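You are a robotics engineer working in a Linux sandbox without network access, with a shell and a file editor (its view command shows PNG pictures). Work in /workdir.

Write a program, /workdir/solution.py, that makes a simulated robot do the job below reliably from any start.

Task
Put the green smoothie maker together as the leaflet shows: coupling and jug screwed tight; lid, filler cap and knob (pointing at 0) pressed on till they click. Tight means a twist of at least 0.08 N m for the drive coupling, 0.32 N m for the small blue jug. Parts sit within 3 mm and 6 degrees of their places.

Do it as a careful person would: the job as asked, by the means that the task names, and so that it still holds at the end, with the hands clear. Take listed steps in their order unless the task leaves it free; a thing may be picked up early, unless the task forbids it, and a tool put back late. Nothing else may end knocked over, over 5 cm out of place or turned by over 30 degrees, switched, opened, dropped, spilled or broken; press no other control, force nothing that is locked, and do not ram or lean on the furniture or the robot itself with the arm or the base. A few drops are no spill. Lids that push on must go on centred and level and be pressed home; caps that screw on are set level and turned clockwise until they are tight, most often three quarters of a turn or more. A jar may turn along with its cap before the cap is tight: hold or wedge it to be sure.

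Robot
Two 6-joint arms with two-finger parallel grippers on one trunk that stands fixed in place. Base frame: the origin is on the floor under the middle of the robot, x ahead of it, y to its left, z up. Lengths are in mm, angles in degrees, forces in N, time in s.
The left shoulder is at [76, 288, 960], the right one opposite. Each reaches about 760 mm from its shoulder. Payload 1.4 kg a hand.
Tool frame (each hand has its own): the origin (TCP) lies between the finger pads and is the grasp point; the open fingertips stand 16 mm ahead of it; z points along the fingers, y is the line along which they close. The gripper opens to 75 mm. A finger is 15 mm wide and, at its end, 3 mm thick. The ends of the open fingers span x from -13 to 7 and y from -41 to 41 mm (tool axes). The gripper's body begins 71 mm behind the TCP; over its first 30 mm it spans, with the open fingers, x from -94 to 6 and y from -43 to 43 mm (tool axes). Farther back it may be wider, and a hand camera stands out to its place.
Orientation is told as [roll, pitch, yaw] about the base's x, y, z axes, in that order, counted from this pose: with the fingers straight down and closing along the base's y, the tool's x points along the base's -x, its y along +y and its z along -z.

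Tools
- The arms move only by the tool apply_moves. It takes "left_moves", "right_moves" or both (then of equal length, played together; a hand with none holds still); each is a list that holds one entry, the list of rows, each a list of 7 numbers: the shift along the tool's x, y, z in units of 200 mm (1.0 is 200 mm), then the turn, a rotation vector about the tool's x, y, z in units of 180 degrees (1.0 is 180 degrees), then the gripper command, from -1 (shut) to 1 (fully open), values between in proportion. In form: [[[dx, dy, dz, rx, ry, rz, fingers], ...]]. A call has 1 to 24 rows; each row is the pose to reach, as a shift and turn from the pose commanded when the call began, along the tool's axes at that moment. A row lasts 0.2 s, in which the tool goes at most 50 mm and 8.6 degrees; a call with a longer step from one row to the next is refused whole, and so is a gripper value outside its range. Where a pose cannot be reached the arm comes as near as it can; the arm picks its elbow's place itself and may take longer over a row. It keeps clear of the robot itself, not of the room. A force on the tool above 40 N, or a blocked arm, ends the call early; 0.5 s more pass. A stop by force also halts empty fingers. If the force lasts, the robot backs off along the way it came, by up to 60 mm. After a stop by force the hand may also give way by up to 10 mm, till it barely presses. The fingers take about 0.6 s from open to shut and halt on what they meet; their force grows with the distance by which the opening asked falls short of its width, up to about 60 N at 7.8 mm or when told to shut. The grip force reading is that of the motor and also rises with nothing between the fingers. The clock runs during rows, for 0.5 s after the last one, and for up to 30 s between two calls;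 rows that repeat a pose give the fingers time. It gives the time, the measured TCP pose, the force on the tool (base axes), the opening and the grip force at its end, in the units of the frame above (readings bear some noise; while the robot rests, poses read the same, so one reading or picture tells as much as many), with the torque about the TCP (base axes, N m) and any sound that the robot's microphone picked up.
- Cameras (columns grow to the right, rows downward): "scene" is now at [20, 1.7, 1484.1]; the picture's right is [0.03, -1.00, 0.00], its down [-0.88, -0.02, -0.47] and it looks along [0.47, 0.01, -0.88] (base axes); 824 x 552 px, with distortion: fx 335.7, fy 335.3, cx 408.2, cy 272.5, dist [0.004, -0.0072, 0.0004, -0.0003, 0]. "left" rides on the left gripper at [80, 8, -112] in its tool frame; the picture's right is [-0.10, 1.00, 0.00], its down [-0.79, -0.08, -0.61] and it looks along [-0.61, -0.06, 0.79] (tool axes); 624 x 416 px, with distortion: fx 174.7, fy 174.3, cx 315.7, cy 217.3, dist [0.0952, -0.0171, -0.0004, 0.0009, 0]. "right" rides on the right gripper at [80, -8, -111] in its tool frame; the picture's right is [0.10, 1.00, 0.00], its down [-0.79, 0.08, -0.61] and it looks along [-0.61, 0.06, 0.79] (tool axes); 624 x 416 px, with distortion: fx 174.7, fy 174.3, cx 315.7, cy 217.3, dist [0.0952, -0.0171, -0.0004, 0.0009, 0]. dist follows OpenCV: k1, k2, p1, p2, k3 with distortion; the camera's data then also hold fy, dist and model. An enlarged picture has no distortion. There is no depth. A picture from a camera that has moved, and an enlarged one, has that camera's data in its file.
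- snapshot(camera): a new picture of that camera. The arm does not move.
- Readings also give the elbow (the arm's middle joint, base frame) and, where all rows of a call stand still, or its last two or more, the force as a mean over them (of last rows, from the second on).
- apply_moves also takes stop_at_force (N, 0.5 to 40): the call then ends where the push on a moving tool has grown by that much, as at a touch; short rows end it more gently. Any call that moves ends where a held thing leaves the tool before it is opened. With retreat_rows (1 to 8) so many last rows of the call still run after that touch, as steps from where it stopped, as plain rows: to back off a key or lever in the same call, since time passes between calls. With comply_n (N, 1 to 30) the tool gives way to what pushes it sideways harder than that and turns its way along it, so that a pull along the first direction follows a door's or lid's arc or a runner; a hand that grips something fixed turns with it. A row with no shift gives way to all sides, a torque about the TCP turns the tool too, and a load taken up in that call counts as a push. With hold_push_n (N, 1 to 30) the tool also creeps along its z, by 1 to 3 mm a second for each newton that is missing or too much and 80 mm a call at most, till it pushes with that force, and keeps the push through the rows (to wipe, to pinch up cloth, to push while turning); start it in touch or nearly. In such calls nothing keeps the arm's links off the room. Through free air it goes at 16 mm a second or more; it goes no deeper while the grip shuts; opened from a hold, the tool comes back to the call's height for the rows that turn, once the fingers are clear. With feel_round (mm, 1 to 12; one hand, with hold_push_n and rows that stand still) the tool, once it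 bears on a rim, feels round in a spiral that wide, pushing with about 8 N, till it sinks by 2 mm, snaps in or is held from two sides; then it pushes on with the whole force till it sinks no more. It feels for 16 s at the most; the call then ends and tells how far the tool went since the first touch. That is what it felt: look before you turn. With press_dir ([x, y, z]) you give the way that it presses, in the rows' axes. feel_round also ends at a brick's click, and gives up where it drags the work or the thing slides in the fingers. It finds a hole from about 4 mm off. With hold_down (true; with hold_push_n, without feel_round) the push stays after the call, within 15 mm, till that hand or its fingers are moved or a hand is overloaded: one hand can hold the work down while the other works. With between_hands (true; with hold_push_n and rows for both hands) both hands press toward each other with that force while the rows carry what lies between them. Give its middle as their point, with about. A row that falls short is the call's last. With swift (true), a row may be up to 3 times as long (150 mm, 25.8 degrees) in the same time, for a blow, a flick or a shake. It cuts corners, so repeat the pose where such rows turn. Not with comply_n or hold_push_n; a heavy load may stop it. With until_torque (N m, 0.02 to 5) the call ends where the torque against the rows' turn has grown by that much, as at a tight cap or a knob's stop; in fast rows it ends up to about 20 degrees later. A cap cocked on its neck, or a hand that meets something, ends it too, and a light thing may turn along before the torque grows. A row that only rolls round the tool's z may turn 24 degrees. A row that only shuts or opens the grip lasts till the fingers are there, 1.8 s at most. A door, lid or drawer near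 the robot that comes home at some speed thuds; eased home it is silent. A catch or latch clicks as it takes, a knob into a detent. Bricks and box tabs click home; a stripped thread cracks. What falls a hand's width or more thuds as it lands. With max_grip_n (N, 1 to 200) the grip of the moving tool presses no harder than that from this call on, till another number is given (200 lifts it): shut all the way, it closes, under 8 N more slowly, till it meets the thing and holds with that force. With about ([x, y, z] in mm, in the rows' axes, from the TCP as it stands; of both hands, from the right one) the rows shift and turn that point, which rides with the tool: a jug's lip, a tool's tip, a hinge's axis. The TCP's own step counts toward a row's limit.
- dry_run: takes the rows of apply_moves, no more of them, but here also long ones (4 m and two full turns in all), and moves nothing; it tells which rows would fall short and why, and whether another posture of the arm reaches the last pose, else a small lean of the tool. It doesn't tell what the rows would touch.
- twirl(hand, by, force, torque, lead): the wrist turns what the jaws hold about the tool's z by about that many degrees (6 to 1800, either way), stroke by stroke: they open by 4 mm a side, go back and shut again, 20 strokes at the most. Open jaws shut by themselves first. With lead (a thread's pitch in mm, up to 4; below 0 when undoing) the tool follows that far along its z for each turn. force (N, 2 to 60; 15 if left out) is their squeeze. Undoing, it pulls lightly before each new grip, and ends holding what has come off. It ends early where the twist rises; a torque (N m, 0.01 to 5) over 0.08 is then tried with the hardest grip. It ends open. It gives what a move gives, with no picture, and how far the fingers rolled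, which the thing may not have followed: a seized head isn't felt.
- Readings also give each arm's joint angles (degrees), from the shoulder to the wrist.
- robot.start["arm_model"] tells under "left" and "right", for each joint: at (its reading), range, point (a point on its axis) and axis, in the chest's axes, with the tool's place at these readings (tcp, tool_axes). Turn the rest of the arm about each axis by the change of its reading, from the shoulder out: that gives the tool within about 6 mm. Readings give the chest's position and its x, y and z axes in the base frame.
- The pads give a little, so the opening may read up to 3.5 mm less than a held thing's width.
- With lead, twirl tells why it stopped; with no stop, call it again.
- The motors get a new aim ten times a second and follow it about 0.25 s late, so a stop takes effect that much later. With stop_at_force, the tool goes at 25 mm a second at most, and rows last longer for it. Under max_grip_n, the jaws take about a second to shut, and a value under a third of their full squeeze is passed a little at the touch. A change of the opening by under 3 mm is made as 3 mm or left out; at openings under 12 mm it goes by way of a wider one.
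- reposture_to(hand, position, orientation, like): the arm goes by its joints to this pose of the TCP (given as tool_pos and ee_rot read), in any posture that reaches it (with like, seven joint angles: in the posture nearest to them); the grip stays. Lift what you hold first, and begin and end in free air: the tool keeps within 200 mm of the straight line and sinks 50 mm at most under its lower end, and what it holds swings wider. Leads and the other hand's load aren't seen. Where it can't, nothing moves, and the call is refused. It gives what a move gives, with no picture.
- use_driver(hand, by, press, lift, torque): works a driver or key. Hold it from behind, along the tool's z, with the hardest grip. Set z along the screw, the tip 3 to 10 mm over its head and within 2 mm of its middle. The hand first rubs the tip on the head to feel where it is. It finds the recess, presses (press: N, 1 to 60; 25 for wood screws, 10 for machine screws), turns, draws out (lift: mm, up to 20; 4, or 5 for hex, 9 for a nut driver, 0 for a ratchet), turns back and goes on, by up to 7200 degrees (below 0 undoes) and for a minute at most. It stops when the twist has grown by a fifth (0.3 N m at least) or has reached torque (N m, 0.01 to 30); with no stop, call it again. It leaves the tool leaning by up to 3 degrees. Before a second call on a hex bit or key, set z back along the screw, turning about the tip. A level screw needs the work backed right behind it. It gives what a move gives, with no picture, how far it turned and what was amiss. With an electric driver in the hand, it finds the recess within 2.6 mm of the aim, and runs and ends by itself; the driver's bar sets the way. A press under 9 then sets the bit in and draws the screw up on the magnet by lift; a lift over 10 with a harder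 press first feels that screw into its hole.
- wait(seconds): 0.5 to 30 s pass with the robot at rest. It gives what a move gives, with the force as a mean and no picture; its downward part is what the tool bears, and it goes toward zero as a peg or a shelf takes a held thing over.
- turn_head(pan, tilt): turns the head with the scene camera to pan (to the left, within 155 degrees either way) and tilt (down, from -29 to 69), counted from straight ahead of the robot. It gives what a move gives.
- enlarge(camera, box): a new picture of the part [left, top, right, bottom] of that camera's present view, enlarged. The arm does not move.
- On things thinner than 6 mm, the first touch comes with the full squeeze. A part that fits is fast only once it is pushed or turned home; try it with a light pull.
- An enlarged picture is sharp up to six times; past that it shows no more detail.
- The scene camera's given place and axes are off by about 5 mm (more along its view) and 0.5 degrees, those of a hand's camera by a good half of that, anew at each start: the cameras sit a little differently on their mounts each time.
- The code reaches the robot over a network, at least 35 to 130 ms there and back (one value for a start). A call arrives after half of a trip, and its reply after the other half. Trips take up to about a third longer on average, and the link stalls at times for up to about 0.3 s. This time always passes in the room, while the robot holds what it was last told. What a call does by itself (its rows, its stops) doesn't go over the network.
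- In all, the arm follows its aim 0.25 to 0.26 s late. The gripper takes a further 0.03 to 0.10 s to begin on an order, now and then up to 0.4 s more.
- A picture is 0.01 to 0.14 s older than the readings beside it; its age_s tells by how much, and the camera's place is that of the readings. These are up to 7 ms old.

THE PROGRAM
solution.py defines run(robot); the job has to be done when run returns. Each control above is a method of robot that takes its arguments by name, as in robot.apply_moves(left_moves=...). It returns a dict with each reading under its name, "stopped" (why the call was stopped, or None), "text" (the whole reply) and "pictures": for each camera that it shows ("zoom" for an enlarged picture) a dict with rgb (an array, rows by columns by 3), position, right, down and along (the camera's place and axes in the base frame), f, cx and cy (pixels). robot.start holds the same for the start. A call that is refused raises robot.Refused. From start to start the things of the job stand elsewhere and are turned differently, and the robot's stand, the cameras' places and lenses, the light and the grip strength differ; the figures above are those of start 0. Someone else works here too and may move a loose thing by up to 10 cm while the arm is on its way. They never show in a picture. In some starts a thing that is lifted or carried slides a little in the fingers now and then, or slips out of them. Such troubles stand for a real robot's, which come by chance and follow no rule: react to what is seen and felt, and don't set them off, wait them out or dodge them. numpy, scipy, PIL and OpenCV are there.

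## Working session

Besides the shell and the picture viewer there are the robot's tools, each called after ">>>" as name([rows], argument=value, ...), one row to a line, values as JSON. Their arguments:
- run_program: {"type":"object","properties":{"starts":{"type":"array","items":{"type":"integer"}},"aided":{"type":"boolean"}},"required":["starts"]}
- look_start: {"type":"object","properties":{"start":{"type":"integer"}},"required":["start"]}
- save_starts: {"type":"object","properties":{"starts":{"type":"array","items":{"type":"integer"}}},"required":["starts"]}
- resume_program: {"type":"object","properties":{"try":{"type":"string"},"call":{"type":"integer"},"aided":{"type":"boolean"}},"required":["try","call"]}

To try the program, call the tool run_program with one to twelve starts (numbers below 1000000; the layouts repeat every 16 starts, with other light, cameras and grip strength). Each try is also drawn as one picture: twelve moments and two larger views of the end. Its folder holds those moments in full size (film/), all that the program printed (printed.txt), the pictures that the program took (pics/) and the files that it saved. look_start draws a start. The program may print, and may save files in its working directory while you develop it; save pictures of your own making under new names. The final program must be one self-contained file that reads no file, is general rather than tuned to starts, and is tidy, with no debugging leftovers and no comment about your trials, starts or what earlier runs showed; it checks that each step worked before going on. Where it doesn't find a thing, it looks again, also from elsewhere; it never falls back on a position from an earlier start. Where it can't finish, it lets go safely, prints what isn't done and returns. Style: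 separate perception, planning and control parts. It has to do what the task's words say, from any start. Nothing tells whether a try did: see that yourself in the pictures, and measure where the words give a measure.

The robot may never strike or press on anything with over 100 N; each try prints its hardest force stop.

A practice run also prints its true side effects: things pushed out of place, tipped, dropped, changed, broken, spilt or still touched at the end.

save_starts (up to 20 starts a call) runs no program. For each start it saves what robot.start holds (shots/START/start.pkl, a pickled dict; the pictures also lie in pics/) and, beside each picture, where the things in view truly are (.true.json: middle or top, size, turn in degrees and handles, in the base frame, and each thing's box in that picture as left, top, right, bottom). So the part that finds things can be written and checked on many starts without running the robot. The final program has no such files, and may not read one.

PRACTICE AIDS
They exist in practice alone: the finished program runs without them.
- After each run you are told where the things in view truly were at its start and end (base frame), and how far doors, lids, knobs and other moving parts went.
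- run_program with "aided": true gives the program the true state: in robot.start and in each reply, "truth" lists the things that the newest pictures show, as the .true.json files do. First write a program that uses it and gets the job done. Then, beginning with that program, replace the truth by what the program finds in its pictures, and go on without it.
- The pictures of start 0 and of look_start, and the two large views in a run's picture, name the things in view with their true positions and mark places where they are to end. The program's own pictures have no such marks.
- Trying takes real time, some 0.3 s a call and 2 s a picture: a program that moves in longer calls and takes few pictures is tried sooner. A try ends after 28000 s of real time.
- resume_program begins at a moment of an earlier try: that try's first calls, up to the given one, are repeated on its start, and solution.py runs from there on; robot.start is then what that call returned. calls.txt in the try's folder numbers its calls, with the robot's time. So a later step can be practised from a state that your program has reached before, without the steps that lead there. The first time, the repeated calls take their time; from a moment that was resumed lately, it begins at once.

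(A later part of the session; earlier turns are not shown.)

```bash
cd /workdir && cat src/c_fit.py src/d_calib.py
```

```text
# =============================================================================
# Perception: pictures and model fitting
# =============================================================================


def camera_pose(picture):
    axes = np.array([picture["right"], picture["down"], picture["along"]]).T
    return Pose(picture["position"], Rotation.from_matrix(axes).as_matrix())


class View:
    """A picture without distortion and the pose of the camera that took it."""

    def __init__(self, picture, pose=None):
        self.f = float(picture["f"])
        self.centre = np.array([picture["cx"], picture["cy"]], float)
        self.rgb = np.ascontiguousarray(picture["rgb"])
        if picture.get("dist") is not None:
            lens = np.array([[self.f, 0, self.centre[0]], [0, picture["fy"], self.centre[1]], [0, 0, 1]])
            ideal = np.array([[self.f, 0, self.centre[0]], [0, self.f, self.centre[1]], [0, 0, 1]])
            self.rgb = cv2.undistort(self.rgb, lens, np.array(picture["dist"], float), None, ideal)
        self.pose = pose or camera_pose(picture)
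        self.size = np.array(self.rgb.shape[1::-1])
        self._tone = None
        self._grain = {}

    def project(self, points):
        q = self.pose.inv @ points
        return q[..., :2] / np.maximum(q[..., 2:], 1e-3) * self.f + self.centre

    def ray(self, pixels):
        flat = (np.asarray(pixels, float) - self.centre) / self.f
        return unit(np.concatenate([flat, np.ones(flat.shape[:-1] + (1,))], axis=-1) @ self.pose.R.T)

    def on_level(self, pixels, z):
        ray = self.ray(pixels)
        return self.pose.p + ray * (z - self.pose.p[2]) / np.minimum(ray[..., 2:], -1e-3)

    def scale(self, point):
        """Pixels per millimetre at a point."""
        return self.f / max((self.pose.inv @ point)[2], 10.0)

    def shows(self, pixels, border=2):
        return np.all((pixels > border) & (pixels < self.size - 1 - border), axis=-1)

    @property
    def tone(self):
        """Brightness and two colour differences, on a scale that evens out the exposure."""
        if self._tone is None:
            level = np.log(cv2.GaussianBlur(self.rgb.astype(np.float32), (0, 0), 0.9) + 25)
            mix = np.array([[0.3, 0.5, 0.2], [1.0, -1.0, 0.0], [0.4, 0.4, -0.8]], np.float32)
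            self._tone = level @ mix.T
        return self._tone

    def grain(self, shrink):
        """The direction of the edges as a double-angle field, in a picture so many times smaller."""
        if shrink not in self._grain:
            tone = cv2.GaussianBlur(self.tone, (0, 0), 0.5 * shrink)[::shrink, ::shrink]
            gx, gy = (cv2.Sobel(tone, cv2.CV_32F, *d) / 8 for d in ((1, 0), (0, 1)))
            power = (gx * gx + gy * gy).sum(axis=2) + 0.012 ** 2
            field = np.dstack([(gx * gx - gy * gy).sum(axis=2), (2 * gx * gy).sum(axis=2)]) / power[..., None]
            self._grain[shrink] = cv2.GaussianBlur(field, (0, 0), 0.7)
        return self._grain[shrink]


def sample(image, pixels):
    flat = np.asarray(pixels, np.float32).reshape(len(pixels), -1, 2)
    values = cv2.remap(image, flat, None, cv2.INTER_LINEAR, borderMode=cv2.BORDER_REPLICATE)
    return values.reshape(np.shape(pixels)[:-1] + image.shape[2:])


def hidden(points, eye, solids, grow):
    """Which points are hidden from the eye by any of the (solid, pose) pairs, grown by so many mm."""
    steps = np.concatenate([np.arange(1.0, 20), np.arange(20, 130, 2.5)])
    path = points[:, None] + unit(eye - points)[:, None] * steps[:, None]
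    covered = np.zeros(len(points), bool)
    for solid, pose in solids:
        covered |= solid.contains(pose.inv @ path, grow).any(axis=1)
    return covered


def visible_edges(view, shape, pose, others=(), marks=False):
    points, tangents = shape.edges(pose.inv @ view.pose.p, marks)
    near = view.shows(view.project(pose @ points), -100)
    points, tangents = points[near], tangents[near]
    keep = ~(hidden(pose @ points, view.pose.p, [(shape, pose)], -0.6) | hidden(pose @ points, view.pose.p, others, 0.6))
    return points[keep], tangents[keep]


def edge_pixels(view, pose, points, tangents):
    pixels = view.project(pose @ points)
    along = unit(view.project(pose @ (points + 0.1 * tangents)) - pixels)
    return pixels, along[:, ::-1] * [1, -1]


def double_angle(normals):
    return np.stack([normals[:, 0] ** 2 - normals[:, 1] ** 2, 2 * normals[:, 0] * normals[:, 1]], axis=1)


def best_yaw(view, shape, pose, turns, others=()):
    """The pose turned about its axis by that one of turns which fits the shape's marks best."""
    shrink = int(np.clip(round(0.5 * view.scale(pose.p)), 1, 4))
    scores = []
    for turn in turns:
        turned = pose @ upright((0, 0, 0), turn)
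        pixels, normals = edge_pixels(view, turned, *visible_edges(view, shape, turned, others, marks=True))
        agreement = np.sum(sample(view.grain(shrink), pixels / shrink) * double_angle(normals), axis=1) if len(pixels) else []
        scores.append(np.sum(agreement * view.shows(pixels)) / (len(pixels) + 10))
    return pose @ upright((0, 0, 0), turns[np.argmax(scores)])


def match_template(view, pixels, normals, reach, shrink):
    """The best shift (pixels, within reach) of a set of edges over the picture, and its score."""
    field = view.grain(shrink)
    span = int(np.ceil(reach / shrink))
    cells = np.round(pixels / shrink).astype(int)
    low, high = cells.min(axis=0), cells.max(axis=0)
    template = np.zeros((high[1] - low[1] + 1, high[0] - low[0] + 1, 2), np.float32)
    np.add.at(template, (cells[:, 1] - low[1], cells[:, 0] - low[0]), double_angle(normals) / len(pixels))
    size = tuple(int(v) for v in high - low + 1 + 2 * span)
    move = np.float32([[1, 0, span - low[0]], [0, 1, span - low[1]]])
    scores = cv2.matchTemplate(cv2.warpAffine(field, move, size), template, cv2.TM_CCORR)
    _, best, _, where = cv2.minMaxLoc(scores)
    return (np.array(where) - span) * shrink, best


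def search(view, shape, guesses, reach, others=(), level=False):
    """Slides each guessed pose over the picture by up to reach mm; gives (score, pose), best first.

    With level, the pose keeps its height; otherwise it keeps its distance from the camera.
    """
    found = []
    for pose in guesses:
        points, tangents = visible_edges(view, shape, pose, others)
        if len(points) < 12:
            continue
        middle = pose @ points.mean(axis=0)
        scale = view.scale(middle)
        pixels, normals = edge_pixels(view, pose, points, tangents)
        shrink = int(np.clip(round(scale * max(0.7, shape.radius / 45)), 1, 6))
        shift, score = match_template(view, pixels, normals, min(reach * scale, 400), shrink)
        pixel = view.project(middle) + shift
        if level:
            moved = view.on_level(pixel, middle[2])
        else:
            ray = view.ray(pixel)
            moved = view.pose.p + ray * (view.f / scale) / (ray @ view.pose.R[:, 2])
        found.append((score, pose.shifted(moved - middle)))
    return sorted(found, key=lambda item: -item[0])


def nearest_edges(view, pixels, normals, spread):
    """For each model edge: the offset (pixels) to the likeliest picture edge, and its weight."""
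    reach = int(np.ceil(2.5 * spread)) + 2
    offsets = np.arange(-reach, reach + 1.0)
    along = normals[:, ::-1] * [-1, 1]
    grid = (pixels[:, None, None] + offsets[:, None, None] * normals[:, None, None]
            + np.array([-2.0, 0.0, 2.0])[:, None] * along[:, None, None])
    profile = sample(view.tone, grid).mean(axis=2)
    slope = np.linalg.norm(profile[:, 2:] - profile[:, :-2], axis=2) / 2
    plain = slope * np.exp(profile[:, 1:-1, 0])
    left, middle, right = plain[:, :-2], plain[:, 1:-1], plain[:, 2:]
    position = offsets[2:-2] + np.clip(0.5 * (left - right) / np.minimum(left - 2 * middle + right, -1e-9), -0.5, 0.5)
    slope = slope[:, 1:-1]
    strength = np.where((middle >= left) & (middle > right), slope ** 2 / (slope ** 2 + 0.02 ** 2), 0)
    merit = strength * slope ** 0.3 * np.exp(-0.5 * (position / (1.5 * spread)) ** 2)
    rows, best = np.arange(len(pixels)), merit.argmax(axis=1)
    return position[rows, best], strength[rows, best] * view.shows(pixels, 3)


class Fit:
    """A fitted pose, the share of the model's edges that the picture bears out, and its information."""

    def __init__(self, pose, quality, count, information):
        self.pose, self.quality, self.count, self.information = pose, quality, count, information


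def refine(view, shape, pose, others=(), prior=None, slack=(20, 20, 20, 4, 4, 10), start=1.5):
    """Fits a pose to the picture's edges, starting within about `start` mm of them.

    The pose is drawn toward the prior with the given slack (mm and degrees, in the prior's axes).
    """
    prior = prior or pose
    axes = np.kron(np.eye(2), prior.R)
    stiffness = axes @ np.diag(1 / np.array(slack, float) ** 2) @ axes.T
    scale = view.scale(pose.p)
    floor = max(0.8, 0.2 * scale)
    information = np.zeros((6, 6))
    for turn, spread in enumerate(np.geomspace(max(start * scale, 1.5 * floor), floor, 9)):
        if turn % 3 == 0:
            points, tangents = visible_edges(view, shape, pose, others)
        if len(points) < 12:
            return Fit(pose, 0.0, 0, information)
        pixels, normals = edge_pixels(view, pose, points, tangents)
        offset, strength = nearest_edges(view, pixels, normals, min(spread, 25))
        local = view.pose.inv @ (pose @ points)
        depth = np.maximum(local[:, 2:], 10)
        toward = np.hstack([normals, -np.sum(normals * local[:, :2] / depth, axis=1, keepdims=True)])
        toward = (view.f / depth * toward) @ view.pose.R.T
        jacobian = np.hstack([toward, np.radians(np.cross(points @ pose.R.T, toward))])
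        away = np.concatenate([pose.p - prior.p, rot_vector(pose.R @ prior.R.T)])
        step = np.zeros(6)
        for _ in range(3):
            weight = strength / (1 + ((offset - jacobian @ step) / spread) ** 2) ** 2 / (3 * spread) ** 2
            information = jacobian.T @ (weight[:, None] * jacobian)
            step = np.linalg.solve(information + stiffness, jacobian.T @ (weight * offset) - stiffness @ away)
        pose = Pose(pose.p + step[:3], rot(step[3:]) @ pose.R)
    inside = view.shows(pixels, 3)
    close = np.abs(offset - jacobian @ step) < 1.6 * floor
    quality = np.sum(close * np.minimum(1, 2.5 * strength)) / max(inside.sum(), 0.6 * len(inside))
    return Fit(pose, quality, int(inside.sum()), information)



def settle_fit(view, shape, pose, others, slack, sweep):
    """Refines a rough pose, trying the yaws within sweep on the way."""
    rough = refine(view, shape, pose, others, slack=slack, start=1.5 + shape.radius / 25).pose
    if sweep:
        rough = best_yaw(view, shape, rough, np.arange(-sweep, sweep + 1, 1.5), others)
        pose = pose @ upright((0, 0, 0), wrap(rough.yaw - pose.yaw))
    return refine(view, shape, rough, others, prior=pose, slack=slack, start=1.2)


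def locate(view, shape, guesses, reach, others=(), slack=(20, 20, 2, 1, 1, 15), level=True, sweep=0, enough=0.85):
    """The best fit that a search round the guessed poses leads to."""
    best = Fit(guesses[0], 0.0, 0, np.zeros((6, 6)))
    for _, pose in search(view, shape, guesses, reach, others, level)[:4]:
        best = max(best, settle_fit(view, shape, pose, others, slack, sweep), key=lambda fit: fit.quality)
        if best.quality > enough:
            break
    return best


def variants(view, pose, middle, depth, tilt, yaw=0):
    """The pose, nearer and farther along the line of sight, tipped to and from the camera, and turned."""
    point = pose @ middle
    ahead = unit(point - view.pose.p)
    return [pose.turned(a * unit(np.cross(ahead, UP)) + b * UP, point).shifted(d * ahead)
            for d in np.linspace(-depth, depth, 1 + 2 * int(np.ceil(depth / 10))) for a in sorted({-tilt, 0, tilt}) for b in sorted({-yaw, 0, yaw})]


# =============================================================================
# Perception: where a hand and its camera truly are
# =============================================================================


class Calibration:
    """An arm's joint offsets and camera mount, from what its camera saw of its fingers and of the base.

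    The values are six joint offsets, a turn of the mount and a rise of the whole arm.
    """

    PRIOR = np.array([1.5] * 3 + [3.0] * 3 + [0.3] * 3 + [2.0])
    LANDMARK_PRIOR = np.array([25.0, 25.0, 8.0])
    NOISE = np.array([0.6] * 3 + [0.25] * 3)

    def __init__(self, side, mount):
        self.side, self.mount = side, mount
        self.values = np.zeros(10)
        self.linkage = Linkage(side)
        self.middle = self.linkage.inverse(Pose([420, 260 * side, 850], tool_axes(0, 0)))
        self.sightings = []
        self.landmarks = []

    @property
    def offsets(self):
        return self.values[:6]

    def _linkage(self, values):
        """The true linkage: in the middle of its reach the offsets turn the tool but hardly shift it."""
        linkage = Linkage(self.side)
        linkage.root += linkage.forward(self.middle).p - linkage.forward(self.middle + values[:6]).p + values[9] * UP
        return linkage

    def _camera(self, joints, linkage, values):
        return linkage.forward(joints + values[:6]) @ Pose(R=rot(values[6:9])) @ self.mount

    def tool(self, joints):
        return self.linkage.forward(joints + self.offsets)

    def camera(self, joints):
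        return self._camera(joints, self.linkage, self.values)

    def fit_mount(self, view, opening):
        """Corrects the camera's place on the hand by the fingertips; tells whether they were clear to see."""
        tool = view.pose @ self.mount.inv
        fit = locate(view, finger_outlines(opening), variants(view, tool, (0, 0, 0), 6, 0), 14,
                     slack=(5, 5, 5, 0.3, 0.3, 0.3), level=False)
        if fit.quality > 0.85:
            self.mount = fit.pose.inv @ view.pose
        return fit.quality > 0.85

    def add_landmark(self, expected):
        """Begins a series of sightings of the base, which stands near that pose."""
        self.landmarks.append([upright([*expected.p[:2], TABLE], expected.yaw), np.zeros(3)])

    def landmark(self, index=-1, shift=None):
        expected, known = self.landmarks[index]
        x, y, yaw = known if shift is None else shift
        return upright(expected.p + [x, y, 0], expected.yaw + yaw)

    def note(self, view, fit):
        """Adds a sighting of the last landmark; the one that then fits worst is dropped if it is far off."""
        spread = np.linalg.inv(fit.information + 1e-4 * np.eye(6)) + np.diag(self.NOISE ** 2)
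        self.sightings.append((len(self.landmarks) - 1, view.joints, view.pose.inv @ fit.pose,
                               np.linalg.inv(np.linalg.cholesky(spread))))
        misfits = self._solve()
        if len(misfits) > 2 and misfits.max() > 4.5:
            del self.sightings[misfits.argmax()]
            self._solve()

    def _solve(self):
        def residuals(values):
            shifts, linkage = values[10:].reshape(-1, 3), self._linkage(values)
            parts = [values[:10] / self.PRIOR, (shifts / self.LANDMARK_PRIOR).ravel()]
            for index, joints, seen, whiten in self.sightings:
                pose, place = self._camera(joints, linkage, values) @ seen, self.landmark(index, shifts[index])
                misfit = whiten @ np.concatenate([pose.p - place.p, rot_vector(pose.R @ place.R.T)])
                parts.append(misfit / (1 + misfit @ misfit / 9) ** 0.25)
            return np.concatenate(parts)

        start = np.concatenate([self.values] + [shift for _, shift in self.landmarks])
        result = least_squares(residuals, start, ftol=1e-4)
        self.values = result.x[:10]
        self.linkage = self._linkage(self.values)
        for landmark, shift in zip(self.landmarks, result.x[10:].reshape(-1, 3)):
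            landmark[1] = shift
        misfits = np.linalg.norm(result.fun[len(start):].reshape(-1, 6), axis=1)
        log('cal', self.values, fp(self.landmark()), misfits)  # dev
        return misfits


# =============================================================================
# Perception: keeping track of the things
# =============================================================================


class Trouble(Exception):
    """A step did not go as planned."""


def extent(name):
    """Spheres (x, y, z, radius) that hold what is to be seen of a thing."""
    shape = SHAPES[name]
    special = {"base": [(0, 0, 98, 55), (96, 0, 25, 58)], "foot": [(0, 0, 14, 47)],
               "jug": [(0, 0, 135, 62), (0, 0, 20, 46), (85, 0, 100, 35)]}
    return special.get(name, [(0, 0, shape.height / 2, 1.15 * shape.radius)])


class Scene:
    """Where the things stand, which of them are mounted on the base, and where one sits in a hand."""

    SURE = 0.62

    def __init__(self):
        self.things = {"table": Pose(), "mounting plate": Pose()}
        self.mounted = ["base"]
        self.held = {}

    def around(self, *leaving_out):
        return {name: pose for name, pose in self.things.items() if name not in leaving_out and name not in self.held}

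    def seat(self, name, turn=0.0):
        return self.things[SEATS[name].host] @ SEATS[name].pose @ upright((0, 0, 0), turn)

    def update(self, name, pose):
        """Notes a thing's pose; what is mounted moves along."""
        old = self.things.get(name)
        if name in self.mounted and old:
            change = pose @ old.inv if name == "base" else Pose(pose.p - old.p)
            self.things.update({other: change @ self.things[other] for other in self.mounted})
        self.things[name] = pose

    def screens(self, arm, name):
        """What may hide a thing from a hand's camera."""
        near = [(SHAPES[other], pose) for other, pose in self.around(name).items()
                if other in SHAPES and other != "jug" and np.linalg.norm((pose.p - arm.pose.p)[:2]) < 170]
        held = [(SHAPES[other], arm.pose @ pose) for other, pose in self.held.items() if other != name]
        return [(Fingers(arm.width + 2 * (arm.opening == 0)), arm.pose), *near, *held]

    def sight(self, arm, name, *spheres, reach=8.0, tilt=1.5):
        """Fits a thing in the hand's picture, within reach (mm) and tilt of where it is thought to be."""
        shape, held = SHAPES[name], self.held.get(name)
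        spheres = np.array(spheres or extent(name), float)
        view = arm.look((arm.pose @ held if held else self.things[name]) @ spheres[:, :3], spheres[:, 3] + reach)
        guess, others = arm.pose @ held if held else self.things[name], self.screens(arm, name)
        slack = (4 + reach / 2,) * 3 + (tilt, tilt, 8)
        sweep = 15 * (name in MARKED and (name != "base" or reach > 22))

        def merit(fit):
            return fit.quality - 0.08 * np.linalg.norm((fit.pose.p - guess.p) * [1, 1, 2]) / max(reach, 10)

        guesses = variants(view, guess, spheres[0, :3], min(reach, 20), 4 * (tilt > 2) * max(1, tilt / 5), 8 * (sweep > 0))
        if tilt > 2 and name == "jug":
            guesses += [guess.turned(4 * heading(a), guess @ spheres[0, :3]) for a in range(0, 360, 60)]
        fit = settle_fit(view, shape, guess, others, slack, sweep)
        for tries, span, level in (([guess], reach, not held and tilt < 5), (guesses, reach + 8, False)):
            if merit(fit) < (0.83 if reach > 8 or tries is not guesses else 0.7):
                fit = max(fit, locate(view, shape, tries, span, others, slack, level, sweep), key=merit)
        show(view, [(shape, fit.pose)], '%s %.2f' % (name, fit.quality), others)  # dev
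        log('held' if held else 'look', name, fp(fit.pose), 'q %.2f' % fit.quality, fit.count, 'moved', fit.pose.p - guess.p, 'true', arm.robot.tinfo(name))  # dev
        return view, fit

    def inspect(self, arm, name, *spheres, **options):
        """Finds a thing anew, standing or in the hand, and gives its pose."""
        _, fit = self.sight(arm, name, *spheres, **options)
        if fit.quality < self.SURE:
            raise Trouble(f"the {name} is not where it was")
        if name in self.held:
            self.held[name] = arm.pose.inv @ fit.pose
        else:
            self.update(name, fit.pose)
        return fit.pose
```

```bash
cd /workdir && cat src/g_plan.py src/h_control.py
```

```text
# =============================================================================
# Planning: clearance, grasps and routes
# =============================================================================

# What each thing fills: tubes (inner radius, outer radius, bottom, top) and boxes (low corner, high corner).
BULK = {
    "base": ([(0, 63, 0, 55), (0, 57, 55, 82), (0, 50, 82, COLLAR_FLOOR), (COLLAR_IN, COLLAR_OUT, 90, COLLAR_TOP)],
             [((40, -43, 0), (134.5, 43, 34.5))]),
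    "knob": ([(0, 16, 0, 18)], []),
    "coupling": ([(0, 15, 0, 12)], []),
    "foot": ([(0, 35, 0, FOOT_FLOOR), (31, 35, 0, 32)], [((-45, -7, 0), (45, 7, 10))]),
    "ring": ([(23, 30, 0, 4)], []),
    "jug": ([(0, 44, 0, 35), (42, 50, 35, 95), (49, 53, 95, 125), (52, 55, 125, 150)], [((48, -7, 46), (99, 7, 138))]),
    "lid": ([(0, 58, 0, 15), (18, 26, 0, 30)], []),
    "cap": ([(0, 22, 0, 28)], []),
    "mounting plate": ([], [((-70, -405, 875), (157, 405, 900))]),
    "table": ([], [((-2000, -2000, 0), (2000, 2000, TRAY))]),
}


def top_of(name):
    return max(tube[3] for tube in BULK[name][0])


def clearance(spheres, things):
    """The least gap between spheres (..., n, 4) and the named things at their poses."""
    points, least = spheres[..., :3], np.inf
    for name, pose in things.items():
        local = pose.inv @ points
        flat = np.stack([np.hypot(local[..., 0], local[..., 1]), local[..., 2]], axis=-1)
        tubes, boxes = BULK[name]
        spans = [(flat, (r0 or -r1, z0), (r1, z1)) for r0, r1, z0, z1 in tubes] + [(local, *box) for box in boxes]
        for where, low, high in spans:
            outside = np.maximum(np.subtract(low, where), where - high)
            gap = np.linalg.norm(np.maximum(outside, 0), axis=-1) + np.minimum(outside.max(axis=-1), 0)
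            least = np.minimum(least, (gap - spheres[..., 3]).min(axis=-1))
    return least


def hand_spheres(opening, side, tip_allowance=0.0):
    """Spheres (x, y, z, radius) that cover the hand, in the tool's frame."""
    spheres = []
    for back in (0, 7, 15, 24, 35, 48, 63, 80):
        radius = -tip_allowance * max(0, 1 - back / 30)
        for x in np.linspace(-7 - 0.9 * back, 7, 2 + back // 14):
            for y in (opening / 2, opening / 2 + min(3 + 0.36 * back, 26)):
                spheres += [(x, y, 16 - back, radius), (x, -y, 16 - back, radius)]
    spheres += [(x, y, -88, 19) for x in (-78, -44, -10) for y in (-32, 0, 32)]
    spheres += [(-44, 0, z, 38) for z in (-125, -165, -205)]
    return np.array(spheres + [(84, 8 * side, -117, 24), (45, 0, -130, 16)], float)


def part_spheres(name, held):
    """Points on the outside of a held part, in the tool's frame."""
    tubes, boxes = BULK[name]
    points = [r * heading(a) + z * UP for _, r, *ends in tubes for z in ends for a in range(0, 360, 30)]
    points += [corner for box in boxes for edge in box_edges(*box) for corner in edge]
    return np.hstack([held @ np.array(points), np.zeros((len(points), 1))])


def placed(spheres, poses):
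    return np.array([np.hstack([pose @ spheres[:, :3], spheres[:, 3:]]) for pose in poses])


class Grip:
    """How a part is taken, with the fingertips at that height: across its middle, or by its wall.

    The wall has that radius. Beyond the easy lean the camera gets too low to see the part well.
    """

    def __init__(self, opening, height, weight=0.0, wall=0.0, force=200, easy_lean=25):
        self.opening, self.height, self.weight = opening, height, weight
        self.wall, self.force, self.easy_lean = wall, force, easy_lean

    def awkwardness(self, lean):
        return max(0, lean - self.easy_lean) ** 2 / 400

    def pose(self, part, yaw, lean, side=0, tip=0.0):
        """The tool's pose at a part, which may lie askew or is to be tipped with its far side down."""
        height = self.height + 0.2 * max(0, lean - 50)
        axes, across = tool_axes(yaw, lean), side * self.wall * heading(yaw + 90)
        toe = axes @ [7 if lean >= 0 else -7, 0, 16]
        pose = Pose(part @ (height * UP) + across - (axes @ [1, 0, 9]) * [1, 1, 0] - toe[2] * UP, axes)
        if part.tilt > 4.5:
            pose = pose.turned(rot_vector(rot_between(UP, part.R[:, 2])), part @ (height * UP))
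        return pose.turned(side * tip * heading(yaw), part.p - across) if tip else pose


GRIPS = {
    "base": Grip(32, COLLAR_FLOOR + 1, wall=40.4),
    "knob": Grip(48, 3),
    "coupling": Grip(46, 1.5, force=30),
    "foot": Grip(24, 22, weight=1.0, wall=33),
    "ring": Grip(24, 0.5, wall=26.25, force=15),
    "jug": Grip(40, 131, weight=2.0, wall=54, easy_lean=45),
    "lid": Grip(72, 17.5, weight=0.6),
    "cap": Grip(62, 10.5),
}
TORQUES = {"coupling": 0.2, "jug": 0.55}
YAWS = np.arange(-180, 180, 5)
LEANS = np.arange(-30, 75, 5)


class Planner:
    """Chooses grasps and routes for one arm."""

    def __init__(self, calibration):
        self.calibration, self.side = calibration, calibration.side

    @property
    def linkage(self):
        return self.calibration.linkage

    def margin(self, pose):
        """How far the joints stay from their limits at a pose; below zero it is out of reach."""
        joints = self.linkage.inverse(pose) - self.calibration.offsets
        return min(np.min(joints - JOINT_LOW), np.min(JOINT_HIGH - joints))

    def within_reach(self, pose):
        joints = self.linkage.inverse(pose, JOINT_LOW[2] + 3) - self.calibration.offsets
        return np.clip(joints, JOINT_LOW + 3, JOINT_HIGH - 3) + self.calibration.offsets

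    def merits(self, name, part, lean, side, things, rise=35.0, tip=0.0):
        """How good each of YAWS is for holding the part at that pose; below zero it will not do."""
        poses = [GRIPS[name].pose(part, yaw, lean, side, tip) for yaw in YAWS]
        reach = np.array([min(self.margin(pose) - 5, self.margin(pose.raised(rise)) - 1) for pose in poses])
        merit = np.minimum(reach / 15, 1)
        near = np.flatnonzero(reach > 0)
        if len(near):
            spheres = placed(hand_spheres(GRIPS[name].opening, self.side, 9), [poses[i] for i in near])
            room = (clearance(spheres, things) - 3) / 8
            merit[near] = np.minimum(merit[near], room) * 0.6 + 0.4 * merit[near] * (room > 0)
        straight = np.cos(np.radians(YAWS - bearing(part.p - self.linkage.root)))
        return np.where(merit > 0, merit + 0.1 * (1 + straight) + 0.15 * np.cos(np.radians(2 * lean - 30)), -1.0)

    def table(self, name, part, things, leans=LEANS, **options):
        sides = (-1, 1) if GRIPS[name].wall else (0,)
        return {(lean, side): self.merits(name, part, lean, side, things, **options) for lean in leans for side in sides}

    def route(self, start, end, spheres, things):
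        """Poses from start to end by way of the joints, raised as far as it takes to stay clear."""
        wanted = min(18.0, *clearance(placed(spheres, [start, end]), things)) - 1
        best, best_room = None, -np.inf
        for level in np.arange(min(start.p[2], end.p[2]), 1130, 25):
            stations = [self.linkage.inverse(start)]
            stations += [self.within_reach(pose.raised(level - pose.p[2])) for pose in (start, end) if level > pose.p[2]]
            stations.append(self.linkage.inverse(end))
            path = [self.linkage.forward(joints) for a, b in zip(stations, stations[1:])
                    for joints in np.linspace(a, b, int(np.abs(b - a).max() / 4) + 2)[1:]]
            room = clearance(placed(spheres, path), things).min()
            if room > best_room + 0.5:
                best, best_room = path, room
            if room >= wanted:
                break
        return best

    def vantage(self, point, swing, lean, back, up, things):
        """A pose within easy reach from which the hand's camera sees a point below the fingers."""
        yaw = bearing(point - self.linkage.root) + swing
        for extra in range(0, 50, 5):
            for rise in (0, 40, 80):
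                pose = Pose(point + (up + rise) * UP - (back + extra) * heading(yaw), tool_axes(yaw, lean + extra))
                if self.margin(pose) > 10 and clearance(placed(hand_spheres(75, self.side), [pose]), things)[0] > 25:
                    return pose
        return None

    def transfer(self, name, scene, cost):
        """The grasp (yaw, lean, side) that suits both a part's place and its seat, and the part's turn on the seat.

        cost gives, for turns on the seat, how unwelcome they are.
        """
        part, seat = scene.things[name], scene.seat(name)
        picks = self.table(name, part, scene.around())
        puts = self.table(name, seat, scene.around(name), rise=25, tip=SEATS[name].tip)
        turns = wrap(part.yaw - seat.yaw + YAWS[None, :] - YAWS[:, None])
        best = (-np.inf,)
        for key, pick in picks.items():
            pick, put = pick[:, None], puts[key][None, :]
            score = np.minimum(pick, put) + 0.1 * (pick + put) - cost(turns) - 10 * ((pick < 0) | (put < 0)) - GRIPS[name].awkwardness(key[0])
            if name in TORQUES:
                score = score + free_turn(puts[key], -1) / 100
            i, j = np.unravel_index(score.argmax(), score.shape)
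            best = max(best, (score[i, j], (YAWS[i], *key), turns[i, j]))
        log('plan', name, best)  # dev
        if best[0] < -4:
            raise Trouble(f"the {name} and its seat are not both within reach")
        return best[1:]

    def stroke(self, name, scene, angle):
        """The grasp from which a seated part can be turned farthest toward that angle."""
        part = scene.things[name]
        starts = self.table(name, part, scene.around(), LEANS[::2], rise=20)
        ways = self.table(name, part, scene.around(name), LEANS[::2], rise=10)
        best = (-np.inf,)
        for key, start in starts.items():
            turn = np.minimum(free_turn(ways[key], int(np.sign(angle)) or 1), abs(angle))
            end = ways[key][(np.arange(len(YAWS)) + (np.sign(angle) * turn / 5).astype(int)) % len(YAWS)]
            score = np.where(start > 0, turn + 25 * (start + end) - 100 * GRIPS[name].awkwardness(key[0]), -np.inf)
            best = max(best, (score.max(), (YAWS[score.argmax()], *key)))
        log('stroke plan', name, best)  # dev
        if not np.isfinite(best[0]):
            raise Trouble(f"the {name} is out of reach")
        return best[1]

    def drag(self, name, scene, target):
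        """The grasp on the collar or the foot by which the base can be slid to the target."""
        base, part = scene.things["base"], scene.things[name]
        way = (target - base.p) * [1, 1, 0]
        there = {other: pose.shifted(way * (other in scene.mounted)) for other, pose in scene.around().items()}
        starts, ends = self.table(name, part, scene.around()), self.table(name, part.shifted(way), there)
        off_slot = (np.abs(wrap(YAWS - base.yaw, 180)) > 27) | (name != "base")
        scores = {key: np.minimum(starts[key], ends[key]) * off_slot for key in starts}
        key = max(scores, key=lambda key: scores[key].max())
        if scores[key].max() <= 0:
            raise Trouble("the base is out of reach")
        return (YAWS[scores[key].argmax()], *key)

    def free_way(self, name, scene, grasp, angle):
        """How far toward that angle the hand can turn a seated part that it holds at that yaw, lean and side."""
        yaw, lean, side = grasp
        merits = self.merits(name, scene.seat(name), lean, side, scene.around(name), rise=10)
        free = free_turn(merits, int(np.sign(angle)) or 1)[np.argmin(np.abs(wrap(YAWS - yaw)))]
        return np.sign(angle) * min(free, abs(angle))


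def free_turn(merits, way):
    """For each of YAWS, by how many degrees the hand can go on turning that way."""
    free = [np.roll(merits, -way * k) > 0.2 for k in range(1, 25)]
    return 5 * np.cumprod(free, axis=0).sum(axis=0)


def handier_place(scene, is_free):
    """A place over free table to which the base should be slid so that both arms reach it well, if need be."""
    base = scene.things["base"]
    left, right = Linkage(1).root, Linkage(-1).root
    works = [(base.p, left), (base.p, right)] + [(base @ SHAFT, left)] * ("knob" not in scene.mounted)

    def stretch(way):
        return max(np.linalg.norm((point + way - root)[:2]) for point, root in works)

    outline = [68 * heading(a) for a in range(0, 360, 15)] + [(x, y, 0) for x in (80, 100, 120, 140) for y in (-49, 49)]
    outline = base @ np.array(outline + [(140, y, 0) for y in (-25, 0, 25)])
    best, least = None, min(stretch(0) - 20, 999 * (stretch(0) > 555))
    for direction in map(heading, range(100, 261, 5)):
        for distance in range(10, 230, 5):
            way = distance * direction
            fresh = clearance(np.hstack([outline + way, np.zeros((len(outline), 1))])[:, None], {"base": base}) > 9
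            if not is_free((outline + way)[fresh]).all():
                break
            if max(stretch(way), 500) + 0.1 * distance < least:
                best, least = base.p + way, max(stretch(way), 500) + 0.1 * distance
    return best


# =============================================================================
# Control
# =============================================================================


def tool_reading(reply, name):
    roll, pitch, yaw = reply[name + "_ee_rot"]
    return Pose(reply[name + "_tool_pos"], rot_z(yaw) @ rot([0, pitch, 0]) @ rot([roll, 0, 0]) @ TOOL_DOWN)


def between(start, end, step, turn):
    """Poses along the straight way from start (left out) to end."""
    distance, angle = start.gap(end)
    count = max(1, int(np.ceil(max(distance / step, angle / turn) - 1e-6)))
    return [start.toward(end, k / count) for k in range(1, count + 1)]


def pushing(pose, point, force, twist=0.0):
    """The load about the TCP that pushes down through a point and twists clockwise."""
    return np.concatenate([-force * UP, np.cross(point - pose.p, -force * UP) / 1000 - twist * UP])


def zoom_box(picture, local, radii):
    """The 3:2 box of a camera's plain picture that shows spheres given in the camera's frame."""
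    height, width = picture["rgb"].shape[:2]
    depth = np.maximum(local[:, 2:], 20.0)
    flat = np.clip(local[:, :2] / depth, -1.8, 1.8)
    square = np.sum(flat ** 2, axis=1, keepdims=True)
    k1, k2 = picture["dist"][:2]
    pixels = flat * (1 + k1 * square + k2 * square ** 2) * picture["f"] + [picture["cx"], picture["cy"]]
    spans = np.reshape(radii, (-1, 1)) * picture["f"] * np.sqrt(1 + square) / depth
    low, high = np.maximum((pixels - spans).min(axis=0), 0), np.minimum((pixels + spans).max(axis=0), [width, height])
    half = np.clip(np.max((high - low) / [3, 2]), height / 12, height / 2 - 1) * np.array([1.5, 1])
    middle = np.clip((low + high) / 2, half, [width, height] - half)
    return [int(v) for v in (*(middle - half), *(middle + half))]


class Arm:
    """Moves one hand to true poses, through soft joints that have friction, and looks with its camera."""

    STIFFNESS = np.array([80.0, 80.0, 80.0, 10.0, 10.0, 10.0])
    SAG = np.array([0.0, 0.0, -0.25, 0.2, 0.0, 0.0])
    FRICTION = np.array([0.22, 0.72, 0.55, 0.3, 0.3, 0.3])
    PLAY = np.array([0.16, 0.0, 0.0, 0.0, 0.0, 0.0])

    def __init__(self, robot, name):
        self.robot, self.name = robot, name
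        self.side = 1 if name == "left" else -1
        self.linkage = Linkage(self.side)
        self.snaps, self.ways, self.burden = 0, None, (np.zeros(3), 0.0)
        self.read(robot.start)
        self.command, self.opening, self.load = self.reading, self.width, np.zeros(6)
        self.lens = robot.start["pictures"][name]
        self.mount = self.reading.inv @ camera_pose(self.lens)
        self.calibration = Calibration(self.side, self.mount)

    def read(self, reply):
        self.reading = tool_reading(reply, self.name)
        self.width = reply[self.name + "_grip_width"]
        self.force, self.torque = np.array(reply[self.name + "_wrist_force"]), np.array(reply[self.name + "_torque"])
        self.stopped = reply.get("stopped") or ""
        self.snaps += any(word in line for line in reply["text"].lower().splitlines() if "heard" in line
                          for word in ("snap", "click"))

    @property
    def lag(self):
        """How far each joint's aim lies beyond its reading."""
        return self.linkage.inverse(self.command) - self.linkage.inverse(self.reading)

    @property
    def joints(self):
        """The joint readings, less the play that the motors have taken up."""
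        return self.linkage.inverse(self.reading) - self.PLAY * np.clip(self.lag / 0.2, -1, 1)

    @property
    def pose(self):
        return self.calibration.tool(self.joints)

    def look(self, points, radii):
        """An enlarged picture of what lies within the radii of the points, taken at rest."""
        for _ in range(3):
            local = self.calibration.camera(self.joints).inv @ np.atleast_2d(points)
            picture = self.robot.enlarge(camera=self.name, box=zoom_box(self.lens, local, radii))["pictures"]["zoom"]
            before, self.reading = self.reading, camera_pose(picture) @ self.mount.inv
            if before.gap(self.reading)[0] < 1.2:
                break
            self.send([self.command])
        view = View(picture, self.calibration.camera(self.joints))
        view.joints = self.joints
        return view

    def send(self, commands, **options):
        """Runs commanded poses as rows; tells whether all of them ran."""
        rows = []
        for command in commands:
            rows += between(rows[-1] if rows else self.command, command, 49.0, 8.4)
        for first in range(0, len(rows), 24):
            steps = [self.command.inv @ row for row in rows[first:first + 24]]
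            grip = float(np.clip(self.opening / 37.5 - 1, -1, 1))
            moves = [[[*map(float, step.p / 200), *map(float, rot_vector(step.R) / 180), grip] for step in steps]]
            self.read(self.robot.apply_moves(**{self.name + "_moves": moves}, **options))
            if self.stopped:
                self.command, self.load = self.reading, np.zeros(6)
                return False
            self.command = rows[first + len(steps) - 1]
        return True

    def strain(self, joints, load):
        """How far the joints' aims must lead for the hand to exert a force (N) and a torque about the TCP (N m)."""
        jacobian = self.linkage.jacobian(joints, self.linkage.forward(joints).p)
        return np.degrees(jacobian.T @ (load * [1e-3, 1e-3, 1e-3, 1, 1, 1]) / self.STIFFNESS)

    def bear_weight(self, point=(0, 0, 0), weight=0.0):
        self.burden = (point, weight)

    def carrying(self, pose):
        """The load that bears the burden: a weight at a point in the hand."""
        return pushing(pose, pose @ self.burden[0], -self.burden[1])

    def aims(self, poses, load, insist):
        """Commands that lead each joint by its friction and its share of the load, to pass through the poses."""
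        joints, offsets = self.joints, self.calibration.offsets
        band = self.FRICTION + self.PLAY
        lead = self.linkage.inverse(self.command) - joints - self.SAG - self.strain(joints, self.load)
        lead = np.clip(lead, *np.outer([-1, 1], band * (3 if insist else 1)))
        commands = []
        for count, pose in enumerate(poses, 1):
            target = self.calibration.linkage.inverse(pose, JOINT_LOW[2] - 3 + offsets[2]) - offsets
            way, travel = np.sign(target - joints), np.abs(target - joints)
            lead += np.minimum(travel / (0.2 * band), 1) ** 2 * way * np.maximum(band - way * lead, 0)
            share = self.load + (load - self.load) * min(1, count / min(len(poses), 6))
            commands.append(self.linkage.forward(target + lead + self.SAG + self.strain(target, share)))
            joints = target
        return commands

    def move(self, *poses, step=35.0, turn=6.5, load=None, insist=False, **options):
        """Moves along straight ways through the poses, exerting a load; tells whether it got through."""
        load = (np.zeros(6) if load is None else np.array(load, float)) + self.carrying(poses[-1])
        path = [self.pose]
        for pose in poses:
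            path += between(path[-1], pose, step, turn)
        path += path[-1:] * (int(np.linalg.norm(load - self.load) / 4) + 2 - len(path))
        commands = self.aims(path[1:], load, insist)
        self.load, self.ways = load, None
        return self.send(commands, **options)

    def settle(self, pose):
        """Creeps until the TCP is at the pose's place."""
        for _ in range(4):
            off = pose.p - self.pose.p
            if np.linalg.norm(off) < 1.2:
                break
            self.creep(self.pose.p, [[*0.9 * off, 0]])
        self.relax()

    def relax(self):
        """Takes the joints' aims back to where they bear the burden and nothing else."""
        self.load, self.ways = self.carrying(self.pose), None
        self.send([self.linkage.forward(self.joints + self.SAG + self.strain(self.joints, self.load))])

    def creep(self, point, steps, push=0.0):
        """Shifts a point in the hand by small steps (x, y, z, turn) and leans on what it meets with push N.

        Only the wrist and the shoulder move; the swing and the elbow stay put in their friction.
        """
        joints, aim = self.joints, self.linkage.inverse(self.command)
        if self.ways is None:
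            rest = joints + self.SAG + self.strain(joints, self.load)
            self.ways = np.clip((aim - rest) / self.FRICTION, -1, 1) * [0, 1, 0, 1, 1, 1]
            aim = rest + self.ways * self.FRICTION
        load = pushing(self.pose, point, push) + self.carrying(self.pose)
        aim += self.strain(joints, load - self.load)
        jacobian = np.radians(self.calibration.linkage.jacobian(joints + self.calibration.offsets, point)[[0, 1, 2, 5]])
        jacobian[3] = np.degrees(jacobian[3])
        commands, ways = [], self.ways
        for step in np.array(steps, float):
            change = np.zeros(6)
            change[1] = np.linalg.solve(jacobian[:, [1, 3, 4, 5]], step)[0]
            change[1] *= change[1] * step[2] < 0
            change[3:] = np.linalg.solve(jacobian[[0, 1, 3], 3:], (step - jacobian @ change)[[0, 1, 3]])
            turned = np.where(np.abs(change) > 0.04, np.sign(change), ways)
            aim = aim + change + (turned - ways) * self.FRICTION
            commands.append(self.linkage.forward(aim))
            ways = turned
        self.load = load
        self.ways = ways if self.send(commands) else None

    def set_opening(self, opening, **options):
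        self.opening = opening
        self.send([self.command], **options)
        return self.width
```

```bash
cd /workdir && cat src/i_hand.py
```

```text
# =============================================================================
# Control: what a hand does with the things
# =============================================================================


class Hand:
    """Takes, carries, sets in, turns and presses parts with one arm, checking by its camera."""

    VANTAGES = ((0, 35, 70, 95), (0, 15, 120, 110), (40, 30, 40, 75), (-40, 30, 40, 75), (0, 55, 0, 80))

    def __init__(self, robot, name, scene):
        self.arm, self.scene = Arm(robot, name), scene
        self.planner = Planner(self.arm.calibration)
        self.mount_known = self.calibrated = False
        self.part = self.home = self.grasp = None

    def inspect(self, name, *spheres, **options):
        return self.scene.inspect(self.arm, name, *spheres, **options)

    def move(self, *poses, **options):
        if not self.arm.move(*poses, **options):
            if "left the tool" in self.arm.stopped:
                self.forget_part()
            raise Trouble(self.arm.stopped.split(";")[0])

    def forget_part(self):
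        if self.part:
            self.scene.things[self.part] = self.scene.things[self.part] if self.seated else self.part_pose
            del self.scene.held[self.part]
        self.part = None
        self.arm.bear_weight()

    @property
    def part_pose(self):
        return self.arm.pose @ self.scene.held[self.part]

    @property
    def seated(self):
        return self.part in self.scene.mounted and self.part != "base"

    def travel(self, pose):
        spheres = hand_spheres(max(self.arm.opening, self.arm.width), self.arm.side)
        if self.part:
            spheres = np.vstack([spheres, part_spheres(self.part, self.scene.held[self.part])])
        self.move(*self.planner.route(self.arm.pose, pose, spheres, self.scene.around()), pose)

    def park(self):
        pose = Pose([230, 430 * self.arm.side, 1000], tool_axes(0, 0))
        if self.arm.pose.gap(pose)[0] > 30:
            self.travel(pose)

    def calibrate(self, vantages=VANTAGES):
        """Looks at the fingers and, from several sides, at the base to learn where the hand truly is."""
        calibration = self.arm.calibration
        calibration.add_landmark(self.scene.things["base"])
        self.arm.opening, hits, misses = 75, 0, 0
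        for vantage in vantages:
            pose = self.planner.vantage(self.scene.things["base"] @ (COLLAR_TOP * UP), *vantage, self.scene.around())
            if pose is None:
                continue
            self.travel(pose)
            if not self.mount_known:
                self.mount_known = calibration.fit_mount(self.arm.look(self.arm.pose.p, 48), self.arm.width)
            rough = len(calibration.sightings) < 2
            view, fit = self.scene.sight(self.arm, "base", reach=40 if rough else 16 if hits else 25, tilt=5 if rough else 3)
            if fit.quality > 0.75:
                calibration.note(view, fit)
                self.scene.update("base", calibration.landmark())
            hits, misses = hits + (fit.quality > 0.75), misses + (fit.quality <= 0.75)
            if misses > 1:
                break
        self.calibrated = len(calibration.sightings) > 2
        if misses > 1 or not (hits and self.calibrated):
            raise Trouble("the base is not where it was")

    # ---- taking and letting go ----

    def approach(self, name, grasp):
        """Brings the open hand over a thing and looks; tells whether it lies as it was thought to."""
        grip, expected = GRIPS[name], self.scene.things[name]
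        self.arm.opening = grip.opening
        pose = grip.pose(expected, *grasp).raised(top_of(name) - grip.height + 10)
        if name in self.scene.mounted and name != "base":
            self.travel(pose)
            found = self.inspect(name, reach=14)
        else:
            self.travel(pose.raised(4) @ Pose((0, 0, -18)))
            found = self.inspect(name, reach=25, tilt=max(2.0, expected.tilt))
        return expected.gap(found)[0] < 12 and (name not in MARKED or abs(wrap(expected.yaw - found.yaw)) < 6)

    def grip(self, name, grasp):
        """Lowers the open fingers round a thing that they are over and shuts them."""
        grip, tilt = GRIPS[name], 1.5 + (self.scene.things[name].tilt > 3) * 2.5
        hover = grip.pose(self.scene.things[name], *grasp).raised(top_of(name) - grip.height + 6)
        if hover.gap(self.arm.pose)[0] > 8:
            self.move(hover)
            self.inspect(name, tilt=tilt)
        pose = grip.pose(self.scene.things[name], *grasp)
        if self.planner.margin(pose) < -1:
            raise Trouble(f"the {name} is out of reach")
        self.move(pose.raised(3), step=7)
        self.arm.settle(pose)
        log('reach', name, self.arm.pose.p - pose.p)  # dev
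        self.arm.set_opening(0, max_grip_n=grip.force)
        self.part, self.grasp, self.home = name, grasp, self.scene.things[name]
        self.scene.held[name] = self.arm.pose.inv @ self.home
        self.home = self.inspect(name, tilt=2 * tilt)
        self.scene.update(name, self.home)

    def take(self, name, cost):
        """Lifts a loose part in a grasp that suits its seat; gives the turn that it is to have there."""
        for _ in range(3):
            grasp, turn = self.planner.transfer(name, self.scene, cost)
            if self.approach(name, grasp):
                break
        self.grip(name, grasp)
        self.arm.bear_weight(self.scene.held[name] @ (top_of(name) / 2 * UP), GRIPS[name].weight)
        want = self.arm.pose.raised(25)  # dev
        self.move(self.arm.pose.raised(25), step=10)
        log('sag', name, self.arm.pose.p - want.p)  # dev
        self.check_hold()
        return turn

    def check_hold(self):
        """Finds where the part sits in the fingers; it may have slid in them or out of them."""
        for reach, tilt in ((8, 3), (16, 10)):
            _, fit = self.scene.sight(self.arm, self.part, reach=reach, tilt=tilt)
            if fit.quality >= self.scene.SURE:
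                self.scene.held[self.part] = self.arm.pose.inv @ fit.pose
                return
        raise Trouble(f"the {self.part} has slipped")

    def seize(self, name, angle):
        """Grips a part on its seat so that it can be turned toward that angle."""
        grasp = self.planner.stroke(name, self.scene, angle)
        self.approach(name, grasp)
        self.grip(name, grasp)

    def let_go(self):
        """Opens the fingers and draws them up off the part."""
        name, grip = self.part, GRIPS[self.part]
        self.scene.things[name] = upright(self.scene.things[name].p, self.part_pose.yaw)
        self.forget_part()
        self.arm.relax()
        self.arm.set_opening(14 if name == "ring" else grip.opening)
        self.move(self.arm.pose.raised(top_of(name) - grip.height + 12), step=10)

    def put_back(self):
        """Sets a loose part down where it came from; one that has caught on its seat stays there."""
        if self.part and self.part not in self.scene.mounted:
            start = self.arm.pose
            self.move(start.raised(16), step=5)
            if self.arm.pose.p[2] - start.p[2] < 7 and self.planner.margin(start.raised(16)) > 0:
                self.move(start, step=5)
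                self.scene.things[self.part] = self.part_pose
                self.scene.mounted.append(self.part)
            else:
                pose = self.home @ self.scene.held[self.part].inv
                self.travel(pose.raised(20))
                self.move(pose.raised(3), step=6)
                self.lower()

    def release(self):
        if self.part:
            self.let_go()
        elif self.arm.opening == 0:
            self.arm.set_opening(24)

    def pull(self, target):
        """Slides the base over the table by its collar, or by the foot that stands in the collar."""
        name = "foot" if "foot" in self.scene.mounted else "base"
        for _ in range(3):
            grasp = self.planner.drag(name, self.scene, target)
            if self.approach(name, grasp):
                break
        self.grip(name, grasp)
        start, way = self.arm.pose, (target - self.scene.things["base"].p) * [1, 1, 0]
        self.move(start.shifted(way), load=[*9 * unit(way), 0, 0, 0], step=10)
        self.scene.update("base", upright(self.scene.things["base"].p + (self.part_pose.p - self.home.p) * [1, 1, 0],
                                          self.scene.things["base"].yaw + wrap(self.part_pose.yaw - self.home.yaw)))
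        self.let_go()

    # ---- setting in ----

    def gauge(self, seat, keyed=False):
        """How far the held part is from its seat (x, y, z, yaw), by a picture of the host."""
        spec = SEATS[self.part]
        self.inspect(*spec.watch, reach=6)
        seat, part = self.scene.things[spec.host] @ seat, self.part_pose
        report(self, seat, 'gauge')  # dev
        return np.append(part.p - seat.p, wrap(part.yaw - seat.yaw) * keyed)

    def set_in(self, turn):
        """Carries the held part over its seat and steers it in."""
        name, spec = self.part, SEATS[self.part]
        seat = spec.pose @ upright((0, 0, 0), turn)
        far = unit(self.scene.held[name].inv.p * [-1, -1, 0])
        if spec.tip:
            seat = seat @ Pose().turned(spec.tip * np.cross(UP, far), SHAPES[name].radius * far).shifted(-1.5 * far)

        def over(rise):
            return (self.scene.things[spec.host] @ seat).raised(spec.entry + rise) @ self.scene.held[name].inv

        clear = max(22.0, TABLE + COLLAR_TOP + 16 - self.scene.seat(name).p[2] - spec.entry)
        for rise in (clear, 22, 22):
            self.travel(over(rise))
            self.inspect(*spec.watch, reach=20)
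            self.check_hold()
            if self.planner.margin(over(8)) < -1:
                raise Trouble(f"the seat of the {name} is out of reach")
            if self.arm.pose.gap(over(22))[0] < 12:
                break
        self.move(over(8), step=8)
        if not (self.steer(seat, spec) or self.feel_round(seat, spec)):
            raise Trouble(f"the {name} does not go in")
        if spec.tip:
            down = self.gauge(seat)[2] - 3
            self.arm.creep(self.part_pose.p, [[*(self.part_pose.R @ far)[:2] * 1.2, -down / 2, 0]] * 2)
        else:
            self.lower()
        self.scene.things[name] = self.scene.seat(name, turn)
        self.scene.mounted.append(name)
        self.grasp = (bearing(self.arm.pose.R[:, 1]) - 90, *self.grasp[1:])

    def steer(self, seat, spec):
        """Lowers the part in small steps while keeping it over its seat; tells whether it went in."""
        for _ in range(12):
            off = self.gauge(seat, bool(spec.period))
            high, true = off[2] - spec.entry, np.linalg.norm(off[:2]) < 0.5 and abs(off[3]) < 0.7
            if high < -1.5:
                break
            down = high + 4 if true and high < 2.5 or high < 0.4 else max(0.0, 0.7 * (high - 1.2))
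            self.arm.creep(self.part_pose.p, [[-off[0], -off[1], 0, -off[3]], [0, 0, -down / 2, 0], [0, 0, -down / 2, 0]])
            if down > high:
                break
        self.check_hold()
        return self.gauge(seat)[2] - spec.entry < -1.5

    def feel_round(self, seat, spec):
        """Slides the part in a spiral on the host's rim until it sinks."""
        way = [[*(0.8 + a / 600) * heading(a)[:2], 0, 3 * bool(spec.period) * np.sin(np.radians(0.31 * a))]
               for a in np.arange(0, 73) * 36.0]
        steps = np.diff(np.vstack([np.zeros(4), way]), axis=0)
        for first in range(0, 72, 12):
            self.arm.creep(self.part_pose.p, steps[first:first + 12], 0.7)
            if self.gauge(seat)[2] - spec.entry < -1.5:
                return True
        return False

    def lower(self):
        """Lets the held part down until it rests."""
        for _ in range(6):
            before = self.arm.pose.p[2]
            self.arm.creep(self.part_pose.p, [[0, 0, -2, 0]] * 2)
            if before - self.arm.pose.p[2] < 1.5:
                break
        self.arm.bear_weight()

    # ---- fastening ----

    def leaning(self, pose, force):
        """The load that leans on the held part, through its axis as far as the grip allows."""
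        axis = (pose @ self.scene.held[self.part]).p
        return pushing(pose, axis + (pose.p - axis) * (0.5 if GRIPS[self.part].wall else 0.0), force)

    def press(self):
        """Presses the held part until it snaps in; tells whether it did."""
        heard, rest = self.arm.snaps, self.arm.pose
        for force in range(8, 50, 4):
            self.move(self.arm.pose.raised(-1), load=self.leaning(self.arm.pose, force))
            log('press', force, fp(self.part_pose), self.arm.robot.tinfo(self.part), self.arm.robot.tinfo('base'))  # dev
            if self.arm.snaps > heard or self.arm.force[2] > 34:
                break
        self.move(rest)
        return self.arm.snaps > heard

    def twist(self, angle):
        """Turns the held part on its seat as far toward that angle as the arm can; tells how far that is."""
        angle = self.planner.free_way(self.part, self.scene, self.grasp, angle)
        self.turn_about(self.arm.pose, self.part_pose.p, 0, angle, 1.0)
        return angle

    def turn_about(self, start, axis, begin, end, push):
        poses = [start.turned(a * UP, axis) for a in np.linspace(begin, end, int(abs(end - begin) / 3) + 2)[1:]]
        self.move(*poses, load=self.leaning(poses[-1], push))

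    def resistance(self, axis):
        """The torque (N m) against a clockwise turn about an upright axis."""
        return self.arm.torque[2] + np.cross(self.arm.pose.p - axis, self.arm.force)[2] / 1000

    def screw(self):
        """Turns the held part clockwise for one stroke; tells whether it has become tight."""
        start, axis, target = self.arm.pose, self.part_pose.p, TORQUES[self.part]
        stroke = -self.planner.free_way(self.part, self.scene, self.grasp, -120)
        turned = strained = torque = 0.0
        while turned < stroke:
            step = min(stroke - turned, 3.0 if torque > 0.55 * target else 5 + 10 * target)
            self.turn_about(start, axis, -turned, -turned - step, 2.0)
            turned, torque = turned + step, self.resistance(axis)
            if torque > target:
                self.arm.send([self.arm.command] * 3)
                torque = self.resistance(axis)
            strained = (strained + step) * (torque > 0.7 * target)
            log('turn %.0f' % turned, 'hand %.1f' % rot_vector(self.arm.pose.R @ start.R.T)[2], 'T %.2f' % torque, self.part_pose.p - axis, self.arm.robot.tinfo(self.part)[-30:], 'base %.0f' % self.arm.robot.true('base').yaw)  # dev
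            if torque > target or strained > 24:
                return True
        return False

    def examine(self, name):
        """A released part's pose as seen from its seat."""
        _, host = self.scene.sight(self.arm, *SEATS[name].watch, reach=10)
        if host.quality >= 0.75:
            self.scene.update(SEATS[name].watch[0], host.pose)
        _, fit = self.scene.sight(self.arm, name, reach=6, tilt=4)
        if fit.quality < self.scene.SURE:
            raise Trouble(f"the {name} is not on its seat")
        self.scene.things[name] = fit.pose
        found = self.scene.seat(name).inv @ fit.pose
        log('examine', name, fp(found), self.arm.robot.tinfo(name), self.arm.robot.tinfo('base'))  # dev
        return found
```

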